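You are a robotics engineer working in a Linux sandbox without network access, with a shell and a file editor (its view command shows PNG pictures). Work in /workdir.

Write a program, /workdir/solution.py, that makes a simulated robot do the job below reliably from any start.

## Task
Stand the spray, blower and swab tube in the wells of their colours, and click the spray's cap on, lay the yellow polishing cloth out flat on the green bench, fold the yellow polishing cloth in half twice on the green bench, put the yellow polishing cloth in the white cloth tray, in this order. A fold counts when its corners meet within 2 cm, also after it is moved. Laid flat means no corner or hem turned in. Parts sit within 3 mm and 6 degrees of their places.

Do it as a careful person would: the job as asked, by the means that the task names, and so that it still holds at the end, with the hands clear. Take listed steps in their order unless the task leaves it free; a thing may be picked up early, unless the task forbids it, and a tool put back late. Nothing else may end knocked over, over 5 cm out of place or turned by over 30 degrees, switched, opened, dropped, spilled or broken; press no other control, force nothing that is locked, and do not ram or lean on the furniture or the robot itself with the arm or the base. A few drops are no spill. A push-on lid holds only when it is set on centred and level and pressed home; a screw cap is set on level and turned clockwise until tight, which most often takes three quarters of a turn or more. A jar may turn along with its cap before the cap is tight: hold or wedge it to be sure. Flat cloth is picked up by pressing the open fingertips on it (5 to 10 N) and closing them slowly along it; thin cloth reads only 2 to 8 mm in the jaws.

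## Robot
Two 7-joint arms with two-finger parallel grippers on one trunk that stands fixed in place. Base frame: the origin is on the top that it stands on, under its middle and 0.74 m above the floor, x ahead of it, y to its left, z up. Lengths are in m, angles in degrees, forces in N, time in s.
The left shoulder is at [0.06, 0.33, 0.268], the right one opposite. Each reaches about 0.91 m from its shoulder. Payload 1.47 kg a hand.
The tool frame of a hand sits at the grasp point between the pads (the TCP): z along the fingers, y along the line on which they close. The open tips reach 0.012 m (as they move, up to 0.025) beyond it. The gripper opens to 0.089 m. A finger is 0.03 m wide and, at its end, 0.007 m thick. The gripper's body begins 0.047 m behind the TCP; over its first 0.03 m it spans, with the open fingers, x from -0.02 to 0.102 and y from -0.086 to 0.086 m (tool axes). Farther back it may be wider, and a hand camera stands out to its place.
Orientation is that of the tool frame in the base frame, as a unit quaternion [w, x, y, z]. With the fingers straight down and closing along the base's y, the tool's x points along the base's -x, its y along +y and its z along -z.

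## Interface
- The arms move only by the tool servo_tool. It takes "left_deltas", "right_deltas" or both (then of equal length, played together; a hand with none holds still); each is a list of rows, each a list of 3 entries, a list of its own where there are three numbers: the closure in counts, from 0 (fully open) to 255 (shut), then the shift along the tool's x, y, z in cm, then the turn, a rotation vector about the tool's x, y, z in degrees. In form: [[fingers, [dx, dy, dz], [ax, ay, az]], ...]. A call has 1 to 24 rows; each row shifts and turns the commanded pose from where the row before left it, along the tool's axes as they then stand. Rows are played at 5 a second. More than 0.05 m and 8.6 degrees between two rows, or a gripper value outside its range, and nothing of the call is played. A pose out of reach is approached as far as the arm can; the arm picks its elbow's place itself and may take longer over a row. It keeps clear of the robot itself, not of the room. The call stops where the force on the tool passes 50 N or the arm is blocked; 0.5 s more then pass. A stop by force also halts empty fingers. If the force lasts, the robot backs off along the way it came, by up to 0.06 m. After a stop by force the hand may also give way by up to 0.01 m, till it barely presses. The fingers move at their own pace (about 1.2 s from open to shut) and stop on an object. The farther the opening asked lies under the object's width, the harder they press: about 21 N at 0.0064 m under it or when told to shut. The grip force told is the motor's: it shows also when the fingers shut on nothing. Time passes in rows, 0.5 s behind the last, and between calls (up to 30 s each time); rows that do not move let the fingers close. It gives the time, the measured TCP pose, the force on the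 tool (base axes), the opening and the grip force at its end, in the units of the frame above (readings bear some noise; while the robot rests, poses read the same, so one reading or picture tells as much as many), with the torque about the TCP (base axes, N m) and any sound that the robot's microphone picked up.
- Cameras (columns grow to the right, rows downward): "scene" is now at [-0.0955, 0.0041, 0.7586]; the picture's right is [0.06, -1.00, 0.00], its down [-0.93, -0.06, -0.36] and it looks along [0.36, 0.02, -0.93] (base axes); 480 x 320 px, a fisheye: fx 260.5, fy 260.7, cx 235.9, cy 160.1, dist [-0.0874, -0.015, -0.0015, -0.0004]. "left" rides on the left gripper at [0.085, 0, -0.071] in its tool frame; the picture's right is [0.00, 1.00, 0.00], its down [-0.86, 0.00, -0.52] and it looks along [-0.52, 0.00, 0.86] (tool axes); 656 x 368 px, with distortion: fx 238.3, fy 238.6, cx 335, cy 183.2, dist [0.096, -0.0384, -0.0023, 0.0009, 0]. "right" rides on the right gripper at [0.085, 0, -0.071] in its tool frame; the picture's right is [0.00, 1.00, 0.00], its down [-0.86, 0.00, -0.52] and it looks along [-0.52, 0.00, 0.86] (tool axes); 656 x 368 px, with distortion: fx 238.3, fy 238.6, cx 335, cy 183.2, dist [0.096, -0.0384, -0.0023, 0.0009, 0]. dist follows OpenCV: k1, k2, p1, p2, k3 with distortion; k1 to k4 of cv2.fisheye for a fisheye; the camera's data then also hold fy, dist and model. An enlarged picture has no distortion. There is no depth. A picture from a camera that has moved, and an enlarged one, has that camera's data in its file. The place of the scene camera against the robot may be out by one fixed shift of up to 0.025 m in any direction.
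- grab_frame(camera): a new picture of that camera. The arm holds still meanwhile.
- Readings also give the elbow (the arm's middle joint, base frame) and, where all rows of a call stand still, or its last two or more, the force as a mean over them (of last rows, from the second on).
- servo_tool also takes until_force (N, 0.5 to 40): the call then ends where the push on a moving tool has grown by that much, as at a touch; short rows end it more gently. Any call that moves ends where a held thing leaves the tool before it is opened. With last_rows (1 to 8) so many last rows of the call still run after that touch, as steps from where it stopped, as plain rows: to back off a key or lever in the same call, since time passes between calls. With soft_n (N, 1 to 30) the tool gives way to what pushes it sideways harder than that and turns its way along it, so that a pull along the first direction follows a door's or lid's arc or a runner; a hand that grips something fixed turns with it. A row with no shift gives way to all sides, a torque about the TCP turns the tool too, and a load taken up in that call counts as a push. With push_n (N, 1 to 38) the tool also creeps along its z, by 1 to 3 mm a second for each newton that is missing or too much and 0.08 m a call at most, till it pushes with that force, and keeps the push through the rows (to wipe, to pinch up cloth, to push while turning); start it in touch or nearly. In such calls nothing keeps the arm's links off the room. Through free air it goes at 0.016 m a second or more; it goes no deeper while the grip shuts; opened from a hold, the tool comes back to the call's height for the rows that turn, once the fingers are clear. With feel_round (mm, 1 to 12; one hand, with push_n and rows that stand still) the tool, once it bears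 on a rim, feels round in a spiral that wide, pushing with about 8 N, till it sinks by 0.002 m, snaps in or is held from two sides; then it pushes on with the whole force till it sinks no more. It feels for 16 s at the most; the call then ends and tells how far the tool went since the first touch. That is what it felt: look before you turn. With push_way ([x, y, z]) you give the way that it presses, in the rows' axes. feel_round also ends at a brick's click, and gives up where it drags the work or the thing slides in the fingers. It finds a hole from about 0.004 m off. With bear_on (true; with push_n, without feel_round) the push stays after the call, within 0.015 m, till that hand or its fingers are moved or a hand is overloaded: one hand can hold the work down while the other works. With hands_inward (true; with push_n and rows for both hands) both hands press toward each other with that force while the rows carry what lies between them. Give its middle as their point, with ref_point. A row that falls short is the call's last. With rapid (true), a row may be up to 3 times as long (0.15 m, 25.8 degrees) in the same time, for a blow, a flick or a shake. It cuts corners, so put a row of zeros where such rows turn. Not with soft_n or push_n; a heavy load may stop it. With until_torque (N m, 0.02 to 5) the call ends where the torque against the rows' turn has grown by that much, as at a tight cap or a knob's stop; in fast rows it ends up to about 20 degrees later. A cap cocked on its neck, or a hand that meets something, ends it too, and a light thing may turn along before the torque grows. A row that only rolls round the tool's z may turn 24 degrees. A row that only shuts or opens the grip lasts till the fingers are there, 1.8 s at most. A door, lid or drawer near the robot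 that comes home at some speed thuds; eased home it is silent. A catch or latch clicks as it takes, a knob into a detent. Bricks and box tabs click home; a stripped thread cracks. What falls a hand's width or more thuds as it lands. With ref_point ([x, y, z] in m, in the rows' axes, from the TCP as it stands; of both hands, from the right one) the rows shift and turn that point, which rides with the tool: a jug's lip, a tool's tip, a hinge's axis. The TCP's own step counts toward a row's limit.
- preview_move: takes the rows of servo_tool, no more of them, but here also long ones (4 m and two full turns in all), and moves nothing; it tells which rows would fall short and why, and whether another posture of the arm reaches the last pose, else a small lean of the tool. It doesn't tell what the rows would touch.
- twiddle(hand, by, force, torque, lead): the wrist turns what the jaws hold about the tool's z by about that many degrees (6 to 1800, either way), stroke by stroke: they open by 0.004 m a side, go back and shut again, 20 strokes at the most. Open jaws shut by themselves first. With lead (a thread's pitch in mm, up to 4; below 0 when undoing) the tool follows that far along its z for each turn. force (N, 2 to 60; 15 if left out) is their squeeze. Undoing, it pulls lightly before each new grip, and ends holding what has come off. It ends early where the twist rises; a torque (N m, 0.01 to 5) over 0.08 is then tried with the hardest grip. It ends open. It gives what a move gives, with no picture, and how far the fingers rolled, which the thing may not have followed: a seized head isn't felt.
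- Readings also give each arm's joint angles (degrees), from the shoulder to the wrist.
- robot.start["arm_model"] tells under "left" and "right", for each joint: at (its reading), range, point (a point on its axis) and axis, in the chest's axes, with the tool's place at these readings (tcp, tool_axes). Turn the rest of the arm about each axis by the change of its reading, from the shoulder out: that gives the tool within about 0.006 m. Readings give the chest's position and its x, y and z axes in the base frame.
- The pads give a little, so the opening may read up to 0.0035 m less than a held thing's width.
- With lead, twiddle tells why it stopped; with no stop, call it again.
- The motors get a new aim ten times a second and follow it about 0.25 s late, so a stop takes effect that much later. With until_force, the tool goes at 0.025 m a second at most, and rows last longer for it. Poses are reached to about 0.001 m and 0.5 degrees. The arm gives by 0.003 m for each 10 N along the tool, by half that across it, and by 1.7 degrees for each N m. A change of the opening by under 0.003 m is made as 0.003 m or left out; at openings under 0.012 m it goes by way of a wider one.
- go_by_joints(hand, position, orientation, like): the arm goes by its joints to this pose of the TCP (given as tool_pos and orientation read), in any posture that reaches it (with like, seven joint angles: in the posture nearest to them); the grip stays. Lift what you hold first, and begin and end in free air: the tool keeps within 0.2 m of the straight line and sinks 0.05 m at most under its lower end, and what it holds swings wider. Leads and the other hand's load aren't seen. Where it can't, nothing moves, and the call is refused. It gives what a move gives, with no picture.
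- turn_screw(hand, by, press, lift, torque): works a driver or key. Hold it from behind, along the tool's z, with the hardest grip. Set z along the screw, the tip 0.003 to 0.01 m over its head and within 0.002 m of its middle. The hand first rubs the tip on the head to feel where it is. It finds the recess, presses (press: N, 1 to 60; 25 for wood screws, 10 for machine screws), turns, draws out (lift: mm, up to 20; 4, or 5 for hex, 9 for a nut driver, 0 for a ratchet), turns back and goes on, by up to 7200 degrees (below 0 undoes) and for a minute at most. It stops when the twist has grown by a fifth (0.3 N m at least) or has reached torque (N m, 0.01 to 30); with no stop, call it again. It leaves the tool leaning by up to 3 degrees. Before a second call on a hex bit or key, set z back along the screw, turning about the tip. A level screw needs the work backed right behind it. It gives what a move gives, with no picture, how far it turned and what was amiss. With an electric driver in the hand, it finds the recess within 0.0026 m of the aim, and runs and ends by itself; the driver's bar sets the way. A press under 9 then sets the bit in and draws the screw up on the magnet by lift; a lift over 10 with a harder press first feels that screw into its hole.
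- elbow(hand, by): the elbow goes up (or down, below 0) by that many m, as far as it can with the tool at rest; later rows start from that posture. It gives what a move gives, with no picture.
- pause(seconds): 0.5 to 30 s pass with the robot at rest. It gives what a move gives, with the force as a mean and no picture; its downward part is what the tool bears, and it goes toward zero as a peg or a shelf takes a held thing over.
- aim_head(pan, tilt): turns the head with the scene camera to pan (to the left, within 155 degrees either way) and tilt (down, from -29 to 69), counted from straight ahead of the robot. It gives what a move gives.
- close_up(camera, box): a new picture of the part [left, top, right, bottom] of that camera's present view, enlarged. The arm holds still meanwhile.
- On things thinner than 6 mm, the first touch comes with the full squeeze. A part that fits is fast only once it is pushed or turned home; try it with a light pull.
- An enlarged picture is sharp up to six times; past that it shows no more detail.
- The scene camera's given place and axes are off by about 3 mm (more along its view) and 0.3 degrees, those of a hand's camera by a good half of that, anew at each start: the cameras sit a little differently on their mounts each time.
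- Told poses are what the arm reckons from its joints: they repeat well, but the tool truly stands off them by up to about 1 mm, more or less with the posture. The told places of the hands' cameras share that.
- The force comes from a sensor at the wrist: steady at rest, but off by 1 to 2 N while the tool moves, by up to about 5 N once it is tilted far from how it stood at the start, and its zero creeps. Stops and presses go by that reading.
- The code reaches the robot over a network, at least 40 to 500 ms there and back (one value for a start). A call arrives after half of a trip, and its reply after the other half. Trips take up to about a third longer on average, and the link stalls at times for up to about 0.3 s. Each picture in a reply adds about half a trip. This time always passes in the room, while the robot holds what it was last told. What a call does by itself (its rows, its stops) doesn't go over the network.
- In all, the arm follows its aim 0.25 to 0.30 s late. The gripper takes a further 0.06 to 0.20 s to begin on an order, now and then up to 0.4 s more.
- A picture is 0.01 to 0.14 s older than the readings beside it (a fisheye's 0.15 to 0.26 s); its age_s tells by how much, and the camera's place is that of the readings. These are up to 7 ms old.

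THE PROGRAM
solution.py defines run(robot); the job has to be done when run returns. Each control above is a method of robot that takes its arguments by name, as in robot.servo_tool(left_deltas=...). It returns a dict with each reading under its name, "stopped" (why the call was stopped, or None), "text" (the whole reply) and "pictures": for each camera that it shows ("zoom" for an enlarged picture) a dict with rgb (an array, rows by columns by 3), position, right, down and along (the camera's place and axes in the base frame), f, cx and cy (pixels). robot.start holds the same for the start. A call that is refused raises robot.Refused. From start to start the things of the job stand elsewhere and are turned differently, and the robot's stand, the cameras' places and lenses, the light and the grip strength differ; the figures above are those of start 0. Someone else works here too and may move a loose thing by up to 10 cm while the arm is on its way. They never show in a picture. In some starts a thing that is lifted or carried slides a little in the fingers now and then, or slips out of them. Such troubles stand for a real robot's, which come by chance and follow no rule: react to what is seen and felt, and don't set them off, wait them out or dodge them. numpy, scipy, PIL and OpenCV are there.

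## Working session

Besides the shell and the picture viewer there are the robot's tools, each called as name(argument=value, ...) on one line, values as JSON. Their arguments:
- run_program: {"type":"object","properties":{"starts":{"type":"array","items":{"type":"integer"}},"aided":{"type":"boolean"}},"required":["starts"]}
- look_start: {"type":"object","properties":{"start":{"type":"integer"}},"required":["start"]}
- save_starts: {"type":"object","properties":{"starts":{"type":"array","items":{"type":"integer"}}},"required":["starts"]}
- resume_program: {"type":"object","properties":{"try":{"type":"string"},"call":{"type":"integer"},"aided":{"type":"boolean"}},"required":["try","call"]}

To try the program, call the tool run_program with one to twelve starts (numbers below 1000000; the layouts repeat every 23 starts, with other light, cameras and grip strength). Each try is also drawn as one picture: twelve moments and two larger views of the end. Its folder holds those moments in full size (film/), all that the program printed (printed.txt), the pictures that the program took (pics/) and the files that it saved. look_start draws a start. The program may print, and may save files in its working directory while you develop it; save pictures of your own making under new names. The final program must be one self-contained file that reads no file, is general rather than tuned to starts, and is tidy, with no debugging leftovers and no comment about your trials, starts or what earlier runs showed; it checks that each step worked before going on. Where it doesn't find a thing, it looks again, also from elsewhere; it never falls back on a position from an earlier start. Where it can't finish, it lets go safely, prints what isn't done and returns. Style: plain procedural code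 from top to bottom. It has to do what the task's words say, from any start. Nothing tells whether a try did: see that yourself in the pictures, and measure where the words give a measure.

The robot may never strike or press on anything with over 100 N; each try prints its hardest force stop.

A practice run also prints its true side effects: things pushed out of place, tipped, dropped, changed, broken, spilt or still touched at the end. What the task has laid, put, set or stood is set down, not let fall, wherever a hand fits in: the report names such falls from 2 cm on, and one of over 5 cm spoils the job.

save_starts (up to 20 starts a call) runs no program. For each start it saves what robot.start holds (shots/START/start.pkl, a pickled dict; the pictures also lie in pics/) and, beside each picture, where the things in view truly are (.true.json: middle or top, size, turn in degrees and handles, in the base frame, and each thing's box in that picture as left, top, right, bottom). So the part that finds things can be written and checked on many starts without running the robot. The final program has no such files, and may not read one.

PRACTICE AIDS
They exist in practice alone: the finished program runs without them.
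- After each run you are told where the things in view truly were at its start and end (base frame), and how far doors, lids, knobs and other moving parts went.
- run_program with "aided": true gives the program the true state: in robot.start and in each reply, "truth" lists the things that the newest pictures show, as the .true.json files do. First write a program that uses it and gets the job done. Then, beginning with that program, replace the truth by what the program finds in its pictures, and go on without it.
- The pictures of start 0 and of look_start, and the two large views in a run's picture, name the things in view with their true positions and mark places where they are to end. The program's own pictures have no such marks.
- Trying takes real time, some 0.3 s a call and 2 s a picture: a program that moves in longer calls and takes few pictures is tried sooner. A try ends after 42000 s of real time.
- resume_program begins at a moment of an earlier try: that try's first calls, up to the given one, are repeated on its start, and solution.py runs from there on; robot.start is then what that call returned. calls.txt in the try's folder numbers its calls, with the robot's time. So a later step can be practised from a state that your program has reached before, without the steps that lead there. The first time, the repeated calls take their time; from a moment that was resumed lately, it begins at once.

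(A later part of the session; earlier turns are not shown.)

```bash
cd /workdir; wc -l src/*.py; ls runs | tail -30
```

```text
  250 src/a_core.py
  171 src/b_vision.py
  246 src/c_bench.py
  303 src/d_items.py
  475 src/e_cloth.py
  209 src/f_fold.py
   62 src/z_main.py
 1716 total
071_start10
072_start8
073_start8
074_start8
075_start10
076_start10
077_start10
078_start10
079_start10
080_start10
080_start11
080_start12
080_start13
080_start14
080_start15
080_start6
080_start9
081_start10
082_start16
082_start17
082_start19
082_start20
082_start21
082_start22
082_start25
082_start27
082_start30
082_start32
082_start33
082_start41
```

```bash
cd /workdir; cat src/a_core.py src/b_vision.py src/c_bench.py
```

```text
"""Racks a spray, a blower and a swab tube, caps the spray, then spreads, folds and stows a cloth.

Lengths are in m and angles in degrees. A pose is a pair (position, rotation matrix) in the base frame.
"""
import itertools

import cv2
import numpy as np
from scipy import ndimage, optimize
from scipy.spatial.transform import Rotation

HANDS = ("left", "right")
SIDE = {"left": 1, "right": -1}
UP = np.array([0.0, 0.0, 1.0])
OPEN = 0.0888
FINGER_REACH = 0.0245  # from the TCP to the tips of nearly shut fingers
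WALL_X = -0.19
TRAVEL_Z = 0.23        # at this height a hand passes over everything on the bench

state = {}             # the robot, its last readings and what is known of the bench


class Trouble(Exception):
    """A step did not work."""


# ---------------------------------------------------------------- geometry

def vec(*values):
    return np.array(values, float)


def norm(v):
    return np.sqrt(np.square(v).sum(-1))


def unit(v):
    return v / max((v @ v) ** 0.5, 1e-9)


def cross(a, b):
    return vec(a[1] * b[2] - a[2] * b[1], a[2] * b[0] - a[0] * b[2], a[0] * b[1] - a[1] * b[0])


def at_height(point, z):
    return vec(point[0], point[1], z)


def heading(yaw):
    return vec(np.cos(np.radians(yaw)), np.sin(np.radians(yaw)), 0)


def yaw_of(v):
    return np.degrees(np.arctan2(v[1], v[0]))


def wrap(angle):
    return (angle + 180) % 360 - 180


def turn(axis, angle):
    return cv2.Rodrigues(np.radians(angle) * np.asarray(axis, float))[0]


def angle_about(axis, a, b):
    return np.degrees(np.arctan2(cross(a, b) @ axis, a @ b))


def downward(yaw, tilt=0):
    """Fingers down, the camera on the side of yaw; tilt leans the fingers toward that side."""
    return turn(UP, yaw) @ np.diag([1.0, -1.0, -1.0]) @ turn([0, 1, 0], tilt)


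def shifted(pose, shift):
    return pose[0] + shift, pose[1]


def between(a, b, share):
    spin = Rotation.from_matrix(a[1].T @ b[1]).as_rotvec()
    return a[0] + (b[0] - a[0]) * share, a[1] @ cv2.Rodrigues(spin * share)[0]


def turn_between(a, b):
    return np.degrees(np.arccos(np.clip((np.trace(a[1].T @ b[1]) - 1) / 2, -1, 1)))


# ---------------------------------------------------------------- reach and clearance

def shoulder(hand):
    return vec(0.06, 0.33 * SIDE[hand], 0.268)


def posture(hand, pose):
    """Joint angles, elbow and wrist of an easy elbow-up posture for a pose, or None if there is none."""
    upper, fore = 0.2977, 0.3512
    along = pose[1][:, 2]
    knuckle = pose[0] - 0.247 * along - shoulder(hand)
    offset = unit(cross(along, cross(UP, knuckle)))
    for _ in range(12):
        wrist = knuckle - 0.076 * offset
        out, span = unit(at_height(wrist, 0)), min(max(norm(wrist), 0.1), 0.645)
        lean = np.arctan2(wrist @ out, wrist[2]) - np.arccos((upper**2 + span**2 - fore**2) / (2 * upper * span))
        elbow = upper * (out * np.sin(lean) + UP * np.cos(lean))
        slope = np.arctan2((wrist - elbow) @ out, (wrist - elbow)[2]) + np.radians(12.75)
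        forearm = out * np.sin(slope) + UP * np.cos(slope)
        wanted = unit(forearm - (forearm @ along) * along)
        wanted *= np.sign(wanted @ cross(along, cross(UP, out)))
        miss, offset = norm(wanted - offset), unit(offset + 1.5 * wanted)
        if miss < 0.01:
            break
    hinge, mirror, j2 = cross(offset, along), -SIDE[hand], np.degrees(lean) - 10.16
    joints = vec(mirror * yaw_of(out), j2, 0, (np.degrees(slope) - j2) % 360,
                 mirror * angle_about(forearm, cross(UP, out), hinge), angle_about(hinge, forearm, along),
                 mirror * angle_about(along, offset, pose[1][:, 0]))
    easy = (miss < 0.05 and span < 0.635 and abs(joints[0]) < 125 and joints[3] < 177 and abs(joints[4]) < 75
            and -85 < joints[5] < 165 and abs(joints[6]) < 166 and shoulder(hand)[0] + elbow[0] > WALL_X + 0.135)
    return (joints, shoulder(hand) + elbow, shoulder(hand) + wrist) if easy else None


def finger_reach(width):
    """From the TCP to the fingertips, which move in arcs."""
    return np.interp(width, (0, 0.022, 0.044, 0.067, OPEN), (FINGER_REACH, 0.0253, 0.0238, 0.0196, 0.0123))


def hand_spheres(pose, width):
    """Spheres (x, y, z, radius) that cover a hand with this opening."""
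    tip = min(finger_reach(width), FINGER_REACH)
    spheres = [(0.091, 0, -0.083, 0.023), (0.055, 0, -0.11, 0.012), (-0.045, 0, -0.1, 0.025),
               (0, 0, -0.072, 0.026), (0, 0, -0.17, 0.042), (0, 0, -0.225, 0.048)]
    for s in (-1, 1):
        spheres += [(0, s * 0.027, -0.072, 0.026), (0, s * 0.017, -0.115, 0.037),
                    (0, s * (0.042 + 0.34 * width), -0.056, 0.016), (0, s * (width / 2 + 0.008), -0.025, 0.015)]
        spheres += [(x, s * (width / 2 + 0.005), z, 0.007) for x in (-0.009, 0.009) for z in (tip - 0.006, 0)]
    spheres = np.array(spheres)
    return np.c_[pose[0] + spheres[:, :3] @ pose[1].T, spheres[:, 3]]


def gap_to_posts(spheres, posts):
    """The least gap between spheres and upright cylinders (x, y, radius, top)."""
    posts = np.array(posts, float).reshape(-1, 4)
    aside = norm(spheres[:, None, :2] - posts[:, :2]) - posts[:, 2]
    above = spheres[:, None, 2] - posts[:, 3]
    gaps = np.hypot(np.maximum(aside, 0), np.maximum(above, 0)) - spheres[:, None, 3]
    return gaps.min(initial=1.0)


def robot_posts():
    return [(0, 0, 0.05, 1.0)] + [(*shoulder(hand)[:2], 0.065, 0.36) for hand in HANDS]


def backed_off(pose, distance):
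    return shifted(pose, -distance * pose[1][:, 2])


def raised(pose, z):
    return at_height(pose[0], max(z, pose[0][2])), pose[1]


def unfolded(hand, pose, radius=0.3):
    """A pose shifted outward till the wrist is this far from the shoulder, lest the elbow swing back to the wall."""
    wrist = at_height(backed_off(pose, 0.247)[0] - shoulder(hand), 0)
    return shifted(pose, max(radius - norm(wrist), 0) * unit(wrist))


def approach(hand, pose):
    """The poses from travel height down to a pose."""
    return [unfolded(hand, raised(backed_off(pose, 0.1), TRAVEL_Z)), shifted(backed_off(pose, 0.045), 0.03 * UP),
            backed_off(pose, 0.025), pose]


# ---------------------------------------------------------------- moving

def command(name, **arguments):
    robot = state["robot"]
    try:
        reply = getattr(robot, name)(**arguments)
    except robot.Refused as refusal:
        raise Trouble(f"{name} was refused: {refusal}")
    if "left_tool_pos" in reply:
        take_readings(reply)
    state["heard"] += str(reply.get("heard") or "")
    return reply


def take_readings(reply):
    state["readings"] = reply
    for hand in HANDS:
        w, x, y, z = reading(hand, "orientation")
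        state["pose"][hand] = vec(*reading(hand, "tool_pos")), Rotation.from_quat([x, y, z, w]).as_matrix()


def reading(hand, name):
    return state["readings"][f"{hand}_{name}"]


def pose_of(hand):
    return state["pose"][hand]


def play(paths, openings=None, **options):
    """Sends the hands through lists of poses and of openings, one row each. Returns why they stopped early, or None."""
    rows = {}
    for hand, path in paths.items():
        widths = [state["opening"][hand]] * len(path) if openings is None else openings
        state["opening"][hand] = widths[-1]
        rows[hand] = [[int(round(255 * (1 - width / OPEN))), (100 * a[1].T @ (b[0] - a[0])).tolist(),
                       Rotation.from_matrix(a[1].T @ b[1]).as_rotvec(degrees=True).round(6).tolist()]
                      for width, a, b in zip(widths, [pose_of(hand)] + path, path)]
    for first in range(0, len(path), 24):
        part = {f"{hand}_deltas": rows[hand][first:first + 24] for hand in rows}
        stopped = command("servo_tool", **part, **options)["stopped"]
        if stopped:
            return stopped
    return None


def glide(*waypoints, step=0.04, **options):
    """Moves straight through waypoints ({hand: pose}). Returns why it stopped early, or None."""
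    last = {hand: pose_of(hand) for hand in waypoints[0]}
    paths = {hand: [] for hand in last}
    for goal in waypoints:
        count = 1 + int(max(max(norm(goal[hand][0] - last[hand][0]) / step,
                                turn_between(last[hand], goal[hand]) / 8) for hand in goal))
        for hand in goal:
            paths[hand] += [between(last[hand], goal[hand], (k + 1) / count) for k in range(count)]
        last = goal
    return play(paths, **options)


def move(*waypoints, step=0.04):
    """Moves straight through waypoints and makes sure that the hands arrived."""
    stopped = glide(*waypoints, step=step)
    if stopped or any(norm(pose_of(hand)[0] - pose[0]) > 0.012 for hand, pose in waypoints[-1].items()):
        raise Trouble(f"a move fell short ({stopped or 'out of reach'})")


def set_opening(hands, width):
    play({hand: [pose_of(hand)] for hand in hands}, [width])


def swing(hand, pose):
    """Takes an empty hand by its joints through free air, into an easy posture."""
    x, y, z, w = Rotation.from_matrix(pose[1]).as_quat().tolist()
    easy = posture(hand, pose)
    if easy is None:
        raise Trouble("a pose is out of easy reach")
    stopped = command("go_by_joints", hand=hand, position=pose[0].tolist(), orientation=[w, x, y, z],
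                      like=easy[0].tolist())["stopped"]
    if stopped:
        raise Trouble(f"a move fell short ({stopped})")


# ---------------------------------------------------------------- seeing

def project(picture, points):
    """Pixel places of points in the base frame."""
    seen = (np.asarray(points) - picture["position"]) @ picture["axes"].T
    depth = np.maximum(seen[..., 2], 1e-3)
    x, y = seen[..., 0] / depth, seen[..., 1] / depth
    k1, k2, p1, p2, k3 = picture["dist"]
    r2 = np.minimum(x * x + y * y, 3)
    scale = 1 + r2 * (k1 + r2 * (k2 + r2 * k3))
    x, y = x * scale + 2 * p1 * x * y + p2 * (r2 + 2 * x * x), y * scale + 2 * p2 * x * y + p1 * (r2 + 2 * y * y)
    return np.stack([picture["cx"] + picture["f"] * x, picture["cy"] + picture["fy"] * y], -1)


def point_under(picture, pixel, z):
    """The point at height z that a pixel shows."""
    lens = vec([picture["f"], 0, picture["cx"]], [0, picture["fy"], picture["cy"]], [0, 0, 1])
    ray = np.append(cv2.undistortPoints(vec([pixel]), lens, vec(*picture["dist"])).ravel(), 1) @ picture["axes"]
    return picture["position"] + ray * (z - picture["position"][2]) / min(ray[2], -1e-3)


def ramp(values, low, high):
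    return np.clip((values - low) / (high - low), 0, 1)


def develop(hand, shot):
    """Adds the corrected camera place and a map of each colour, judged against the bench's green.

    The camera's place is steadier than the tool's readings, so the hand's pose is taken from it."""
    picture = {"fy": shot["f"], "dist": np.zeros(5), **shot, "blurred": {},
               "axes": np.array([shot["right"], shot["down"], shot["along"]])}
    position, axes = pose_of(hand)
    mount = state["mount"].setdefault(hand, dict(
        picture, position=(shot["position"] - position) @ axes, axes=picture["axes"] @ axes, shift=np.zeros(3)))
    axes = Rotation.from_matrix(picture["axes"].T @ mount["axes"]).as_matrix()
    state["pose"][hand] = shot["position"] - axes @ mount["position"], axes
    picture["position"] = shot["position"] + axes @ mount["shift"]
    picture["smooth"] = cv2.GaussianBlur(np.float32(shot["rgb"]), (0, 0), 0.8)
    r, g, b = cv2.split(picture["smooth"] + 4)
    warm, cold = np.log(r / g), np.log(b / g)
    greenish = (warm > -0.7) & (warm < -0.12) & (cold > -0.35) & (cold < 0.1) & (cold > warm)
    if greenish.mean() > 0.12 or hand not in state["bench_colour"]:
        state["bench_colour"][hand] = [np.median(channel[greenish]) for channel in (warm, cold, g)]
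    bench_warm, bench_cold, bench_light = state["bench_colour"][hand]
    warm, cold, light = warm - bench_warm, cold - bench_cold, g / bench_light
    blue = cold - 0.5 * warm
    picture["light"] = light
    picture["colour"] = {
        "red": ramp(warm + np.minimum(cold, 0), 0.4, 0.9),
        "green": ramp(np.minimum(-warm, -cold), 0.04, 0.24),
        "blue": ramp(blue, 0.08, 0.28),
        "navy": ramp(blue, 0.2, 0.5),
        "pale": ramp(blue, 0.15, 0.28) * ramp(-blue, -0.55, -0.42) * ramp(light, 0.7, 0.9),
        "yellow": ramp(np.minimum(-cold, 2 * warm), 0.15, 0.75),
        "white": ramp(warm, 0.04, 0.16) * ramp(-np.abs(blue), -0.3, -0.2) * ramp(light, 0.8, 1.1),
        "bench": ramp(-np.maximum(np.abs(warm), 2 * np.abs(cold)), -0.22, -0.14) * ramp(light, 0.3, 0.5),
        "dark": ramp(-light, -0.85, -0.4)}
    return picture


def photograph(hand):
    return develop(hand, command("grab_frame", camera=hand)["pictures"][hand])


def close_up(hand, points, margin=12):
    """An enlarged picture of these points, taken by a hand's camera."""
    position, axes = pose_of(hand)
    mount = state["mount"][hand]
    pixels = project(dict(mount, position=position + axes @ mount["position"], axes=mount["axes"] @ axes.T),
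                     np.reshape(points, (-1, 3)))
    size = vec(*mount["rgb"].shape[1::-1])
    half = size / 2 * np.clip(((np.ptp(pixels, axis=0) + 2 * margin) / size).max(), 0.25, 1)
    middle = np.clip((pixels.min(0) + pixels.max(0)) / 2, half, size - half)
    box = [int(edge) for edge in (*(middle - half), *(middle + half))]
    return develop(hand, command("close_up", camera=hand, box=box)["pictures"]["zoom"])


def sample(image, pixels):
    pixels = np.float32(pixels)
    return cv2.remap(image, pixels.reshape(-1, pixels.shape[-2], 2), None, cv2.INTER_LINEAR)


def in_view(picture, points):
    pixels = project(picture, points)
    return np.all((pixels > 2) & (pixels < vec(*picture["rgb"].shape[1::-1]) - 4), -1)


def bench_grid(cell):
    """The points of a map of the bench's top; rows run along x, columns along y."""
    x, y = np.mgrid[WALL_X:0.8:cell, -0.7:0.7:cell]
    return np.stack([x, y, 0 * x], -1)


def outline(picture, points, count=96):
    """Spots along the outline of a convex body in a picture, their outward normals, and its length."""
    hull = cv2.convexHull(np.float32(project(picture, points)))[:, 0]
    edges = np.roll(hull, -1, 0) - hull
    ends = np.cumsum(norm(edges) + 1e-6)
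    marks = (np.arange(count) + 0.5) / count * ends[-1]
    index = np.searchsorted(ends, marks)
    ways = edges[index] / (norm(edges[index])[:, None] + 1e-6)
    return hull[index] + edges[index] - ways * (ends[index] - marks)[:, None], ways[:, ::-1] * [1, -1], ends[-1]


def contrast(picture, parts, gap, crisp=False):
    """How much of the outlines of coloured parts (colour, points) lies on that colour's border: 0 to 1.

    With crisp, a spot counts most where it lies on the very middle of the picture's edge."""
    total = length = 0
    for colour, points in parts:
        if (colour, gap) not in picture["blurred"]:
            picture["blurred"][colour, gap] = cv2.GaussianBlur(picture["colour"][colour], (0, 0), gap / 2)
        spots, outward, size = outline(picture, points)
        inside, outside = sample(picture["blurred"][colour, gap], [spots - gap * outward, spots + gap * outward])
        worth = inside - outside
        if crisp:
            a, b, c, d = sample(picture["smooth"], [spots + k * outward for k in (-3.5, -0.8, 0.8, 3.5)])
            worth = np.maximum(worth, 0) * norm(b - c) / (norm(a - d) + 12)
        total, length = total + worth.mean() * size, length + size
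    return total / length


def fit(picture, model, guess, reach):
    """Adjusts the parameters of model(parameters), starting about reach around a guess.

    Returns the score and the parameters."""
    best, reach = np.array(guess, float), np.array(reach)
    pixels = reach[0] * picture["f"] / norm(model(best)[0][1].mean(0) - picture["position"])
    for gap, crisp in ((np.clip(round(pixels), 2, 16), False), (np.clip(round(pixels / 3), 2, 5), False), (3, True)):
        steps = reach * (0.7 if crisp else gap) / pixels
        best = best + steps * optimize.minimize(
            lambda v: -contrast(picture, model(best + v * steps), gap, crisp), np.zeros(len(best)),
            method="Nelder-Mead", options=dict(initial_simplex=np.eye(len(best) + 1, len(best), -1),
                                               xatol=0.06, fatol=1, maxfev=150)).x
    return contrast(picture, model(best), 2), best


def blobs(picture, colour, least=12):
    """The middles of the largest patches of a colour."""
    patches = cv2.morphologyEx(np.uint8(picture["colour"][colour] > 0.5), cv2.MORPH_OPEN, np.ones((3, 3)))
    _, _, stats, middles = cv2.connectedComponentsWithStats(patches)
    areas = stats[1:, cv2.CC_STAT_AREA]
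    return [middles[1 + k] for k in np.argsort(-areas)[:6] if areas[k] >= least]


def blank(picture, parts):
    """A copy of a picture without the colours of these parts."""
    colours = dict(picture["colour"])
    for colour, points in parts:
        cover = np.ones_like(colours[colour])
        cv2.fillConvexPoly(cover, cv2.convexHull(np.int32(np.clip(project(picture, points), -5000, 5000))), 0)
        for name in ("blue", "navy", "pale") if colour in ("blue", "navy") else (colour,):
            colours[name] = colours[name] * cv2.erode(cover, np.ones((5, 5)))
    return dict(picture, colour=colours, blurred={})


def fingertips(pose):
    corners = [itertools.product((-0.0138, 0.0162), (s * 0.0444, s * 0.0514), (-0.007, 0.0103)) for s in (-1, 1)]
    return [("dark", pose[0] + vec(*box) @ pose[1].T) for box in corners]


def calibrate_camera(hand):
    """Finds how a hand's camera truly sits, from where it sees the open fingertips."""
    photograph(hand)
    picture = close_up(hand, [points for _, points in fingertips(pose_of(hand))])
    pose = pose_of(hand)
    score, shift = fit(picture, lambda v: fingertips(shifted(pose, -pose[1] @ v)), np.zeros(3), [0.002] * 3)
    if score > 0.25 and norm(shift) < 0.008:
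        state["mount"][hand]["shift"] += shift


# ---------------------------------------------------------------- the things on the bench

# Each thing is round: its coloured bands and its bulk are lists of (height, radius). The middle of the pads
# takes it at "grip" (height, thickness) where it stands, else at "waist". A thing's place is a pair (foot, axis).
THINGS = {
    "spray": dict(colour="pale", radius=0.017, height=0.11, grip=(0.068, 0.0335), waist=(0.062, 0.0335), bands=[
        ("blue", [(0, 0.0168), (0.0145, 0.0168)]), ("blue", [(0.0563, 0.0173), (0.079, 0.0168), (0.086, 0.008)])],
        bulk=[(0.086, 0.017), (0.116, 0.0135)], mark=("navy", 0.064)),
    "blower": dict(colour="red", radius=0.023, height=0.125, grip=(0.081, 0.014), waist=(0.03, 0.046), bands=[
        ("red", [(0, 0.023), (0.0432, 0.023), (0.075, 0.007)]), ("dark", [(0.077, 0.0073), (0.124, 0.002)])],
        bulk=[(0.055, 0.023), (0.075, 0.016), (0.125, 0.007)], mark=("red", 0.01)),
    "swab tube": dict(colour="green", radius=0.0145, height=0.09, grip=(0.07, 0.029), waist=(0.055, 0.028), bands=[
        ("green", [(0, 0.0138), (0.0325, 0.0138)]), ("green", [(0.07, 0.0138), (0.08, 0.0145), (0.09, 0.0145)])],
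        bulk=[(0.09, 0.015)], mark=("green", 0.026)),
    "cap": dict(colour="navy", radius=0.0135, height=0.03, grip=(0.024, 0.0266), waist=(0.024, 0.0266), bands=[
        ("navy", [(0, 0.0133), (0.0285, 0.0133)])],
        bulk=[(0.03, 0.0135)], mark=("navy", 0.015))}
WELL_OF = {"spray": "blue", "blower": "red", "swab tube": "green"}
WELL_RADIUS = {"green": 0.0187, "red": 0.0278, "blue": 0.0217}
WELL_FLOOR, WELL_RIM = 0.005, 0.0335
TRAY_HALF, TRAY_FLOOR, TRAY_RIM = vec(0.12, 0.10, 0), 0.004, 0.025
CIRCLE = np.array([heading(angle)[:2] for angle in range(0, 360, 12)])


def round_parts(bands, foot, axis=UP):
    a = unit(cross(axis, [0.3, 0.5, 0.01]))
    ring = CIRCLE @ [a, cross(axis, a)]
    return [(colour, np.vstack([foot + height * axis + radius * ring for height, radius in profile]))
            for colour, profile in bands]


def thing_parts(name, foot, axis=UP):
    return round_parts(THINGS[name]["bands"], foot, axis)


def thing_points(name, place):
    return np.vstack([points for _, points in thing_parts(name, *place)])


def thing_spheres(name, place):
    """Spheres (x, y, z, radius) along a thing's axis that make up its bulk."""
    thing = THINGS[name]
    heights = np.arange(0.008, thing["height"], 0.012)
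    radii = [next(radius for top, radius in thing["bulk"] if top >= height) for height in heights]
    return [(*(place[0] + max(height, 0.7 * radius) * place[1]), radius) for height, radius in zip(heights, radii)]


def well_parts(colour, middle):
    radius = WELL_RADIUS[colour]
    return round_parts([(colour, [(WELL_FLOOR, radius), (WELL_RIM, radius)])], at_height(middle, 0))


def tray_parts(x, y, yaw):
    corners = vec(*itertools.product((-1, 1), (-1, 1), (0,))) * TRAY_HALF @ turn(UP, yaw).T + [x, y, 0]
    return [("white", np.vstack([corners + 0.002 * UP, corners + TRAY_RIM * UP]))]


def in_work_area(point):
    return WALL_X < point[0] < 0.75 and abs(point[1]) < 0.6


def find_wells(picture):
    """The middles of the rack's wells by colour, or None: three rings in a close row."""
    rings = {colour: [] for colour in WELL_RADIUS}
    for colour, found in rings.items():
        for pixel in blobs(picture, colour):
            guess = point_under(picture, pixel, 0.02)
            if in_work_area(guess):
                found.append(fit(picture, lambda v: well_parts(colour, v), guess[:2], [0.008] * 2))
    for trio in sorted(itertools.product(*rings.values()), key=lambda trio: -sum(score for score, _ in trio)):
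        gaps = sorted(norm(a[1] - b[1]) for a, b in itertools.combinations(trio, 2))
        if min(score for score, _ in trio) > 0.5 and gaps[1] < 0.075 and gaps[0] + gaps[1] - gaps[2] < 0.003:
            return {colour: at_height(middle, WELL_FLOOR) for colour, (_, middle) in zip(rings, trio)}
    return None


def find_tray(picture):
    """The tray's (x, y, yaw), or None."""
    fits = [fit(picture, lambda v: tray_parts(*v), [*guess[:2], yaw], [0.02, 0.02, 8])
            for guess in (point_under(picture, pixel, 0.015) for pixel in blobs(picture, "white", 3000))
            if in_work_area(guess) for yaw in (0, 45, 90, 135)]
    score, place = max(fits, key=lambda found: found[0], default=(0, None))
    return place if score > 0.55 and in_view(picture, tray_parts(*place)[0][1]).all() else None


def without_others(picture, name):
    """A picture without the wells and the other things whose colour could be taken for this one's."""
    parts = [part for colour, middle in state["wells"].items() for part in well_parts(colour, middle)]
    if name == "cap" and "spray" in state["things"]:
        parts += thing_parts("spray", *state["things"]["spray"])
    return blank(picture, parts)


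def floor_at(point):
    """The height of what a loose thing rests on there."""
    x, y, yaw = state["tray"]
    if any(norm((point - middle)[:2]) < 0.03 for middle in state["wells"].values()):
        return WELL_FLOOR
    inside = np.all(np.abs((point - [x, y, 0]) @ turn(UP, yaw))[:2] < TRAY_HALF[:2])
    return TRAY_FLOOR if inside else 0.0


def fit_standing(picture, name, guess, reach=0.008):
    z = floor_at(guess)
    score, found = fit(picture, lambda v: thing_parts(name, at_height(v, z)), guess[:2], [reach] * 2)
    return score, (at_height(found, z), UP)


def fit_lying(picture, name, middle, yaw, reach=0.008):
    thing = THINGS[name]

    def place(v):
        centre = at_height(v, floor_at(middle) + thing["radius"])
        return centre - heading(v[2]) * thing["height"] / 2, heading(v[2])
    score, found = fit(picture, lambda v: thing_parts(name, *place(v)), [*middle[:2], yaw], [reach, reach, 15])
    (foot, axis), (colour, height) = place(found), thing["mark"]
    mark = foot + height * axis + thing["radius"] * unit(cross(cross(axis, picture["position"] - foot), axis))
    return score * (0.7 + 0.3 * sample(picture["colour"][colour], project(picture, [[mark]]))[0, 0]), (foot, axis)


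def find_thing(picture, name):
    """The score and the place of a loose thing's best match in a picture, standing or lying."""
    thing, picture = THINGS[name], without_others(picture, name)
    spots = [(pixel, (profile[0][0] + profile[-1][0]) / 2)
             for pixel in blobs(picture, thing["colour"]) for _, profile in thing["bands"]]
    guesses = [point_under(picture, pixel, height) for pixel, height in spots]
    fits = [fit_standing(picture, name, guess) for guess in guesses if in_work_area(guess)]
    best = max(fits, key=lambda found: found[0], default=(0, None))
    if best[0] < 0.6:
        guesses = [(point_under(picture, pixel, thing["radius"]) + heading(yaw) * (thing["height"] / 2 - height), yaw)
                   for pixel, height in spots for yaw in range(0, 360, 20)]
        guesses = [(middle, yaw) for middle, yaw in guesses if in_work_area(middle)]
        guesses.sort(key=lambda guess: -contrast(picture, thing_parts(
            name, guess[0] - heading(guess[1]) * thing["height"] / 2, heading(guess[1])), 4))
        fits = [fit_lying(picture, name, *guess) for guess in guesses[:4]]
        foot, axis = max(fits, key=lambda found: found[0], default=(0, (np.zeros(3), UP)))[1]
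        fits += [fit_lying(picture, name, foot + share * thing["height"] * axis, yaw_of(-axis)) for share in (0.3, 0.5)]
        best = max([best] + [(score - 0.08, place) for score, place in fits], key=lambda found: found[0])
    return best


def spot_things(picture):
    """Notes the place of each loose thing that a picture shows, and returns their names."""
    seen = []
    for name in THINGS:
        if name not in state["done"]:
            score, place = find_thing(picture, name)
            cut_off = name in state["things"] and not in_view(picture, thing_points(name, state["things"][name])).all()
            if score > (0.6 if cut_off else 0.3):
                state["things"][name] = place
                seen.append(name)
    return seen


def lookouts():
    return [("right", (vec(0.40, -0.27, 0.33), downward(90, 20))), ("right", (vec(0.38, -0.20, 0.26), downward(0, -10))),
            ("right", (vec(0.52, -0.36, 0.28), downward(-5, 5))), ("right", (vec(0.29, -0.14, 0.26), downward(50, -12))),
            ("right", (vec(0.30, -0.52, 0.26), downward(-50, -15))), ("right", (vec(0.45, -0.02, 0.33), downward(20, 15))),
            ("left", (vec(0.42, 0.20, 0.36), downward(0, 15))), ("left", (vec(0.29, 0.14, 0.26), downward(-50, -12)))]


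def parking(hand):
    return vec(0.36, 0.52 * SIDE[hand], 0.27), downward(30 * SIDE[hand], -5)


def raise_elbows(hands):
    """Brings up elbows that have drifted aside, lest they swing back to the wall."""
    for hand in hands:
        if abs(reading(hand, "joint angles")[2]) > 12:
            command("elbow", hand=hand, by=0.1)


def rise(hand):
    """Takes a hand up to travel height."""
    pose = pose_of(hand)
    if pose[0][2] < TRAVEL_Z - 0.01:
        raise_elbows([hand])
        glide(*({hand: step} for step in approach(hand, pose)[2::-1]))


def send_alone(hand, pose):
    """Takes an empty hand to a pose in free air, with the other hand out of its way."""
    other = HANDS[hand == "left"]
    if pose_of(other)[0][1] * SIDE[other] < 0.4:
        rise(other)
        swing(other, parking(other))
    rise(hand)
    swing(hand, pose)


def look_from(hand, pose):
    """Takes a picture from a pose, and notes where it shows the bench's top."""
    state["opening"][hand] = OPEN
    send_alone(hand, pose)
    if reading(hand, "width") < OPEN - 0.003:
        set_opening([hand], OPEN)
    if hand not in state["mount"]:
        calibrate_camera(hand)
    picture = photograph(hand)
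    state["bench"] = state["bench"] | (sample(picture["colour"]["bench"], project(picture, bench_grid(0.005))) > 0.5)
    return picture


def survey_bench():
    """Looks from one place after another until the rack, the tray and the loose things are found."""
    pictures = []
    for lookout in lookouts():
        pictures.append(look_from(*lookout))
        state["wells"] = state["wells"] or find_wells(pictures[-1])
        if state["tray"] is None:
            state["tray"] = find_tray(pictures[-1])
        while pictures and state["wells"] and state["tray"] is not None:
            spot_things(pictures.pop(0))
        if len(state["things"]) == len(THINGS):
            break
    if pictures:
        raise Trouble("the rack or the tray was not found")
    bearing = yaw_of(state["wells"]["red"] - shoulder("right"))
    over = at_height(state["wells"]["red"], TRAVEL_Z) + 0.1 * heading(bearing), downward(bearing, -15)
    picture = look_from("right", unfolded("right", over))
    rings = [points for colour, middle in state["wells"].items() for _, points in well_parts(colour, middle)]
    state["wells"] = find_wells(close_up("right", rings, 20)) or find_wells(picture) or state["wells"]


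def search_for(name):
    for lookout in lookouts():
        if name in spot_things(look_from(*lookout)):
            return
    raise Trouble(f"the {name} was not found")


def bench_posts(but=None):
    """Upright cylinders (x, y, radius, top) that cover what stands on the bench."""
    posts = robot_posts() + [(*middle[:2], WELL_RADIUS[colour], WELL_RIM) for colour, middle in state["wells"].items()]
    x, y, yaw = state["tray"]
    rim = [TRAY_HALF * [a, b, 0] for a in np.linspace(-1, 1, 21) for b in np.linspace(-1, 1, 17)
           if 1 in (abs(a), abs(b))]
    posts += [(*(turn(UP, yaw) @ point + [x, y, 0])[:2], 0.003, TRAY_RIM) for point in rim]
    for name, (foot, axis) in state["things"].items():
        if name != but and axis[2] > 0.5:
            posts += [(*foot[:2], radius, foot[2] + top) for top, radius in THINGS[name]["bulk"]]
        elif name != but:
            posts += [(x, y, radius, z + radius) for x, y, z, radius in thing_spheres(name, (foot, axis))]
    return np.array(posts)
```

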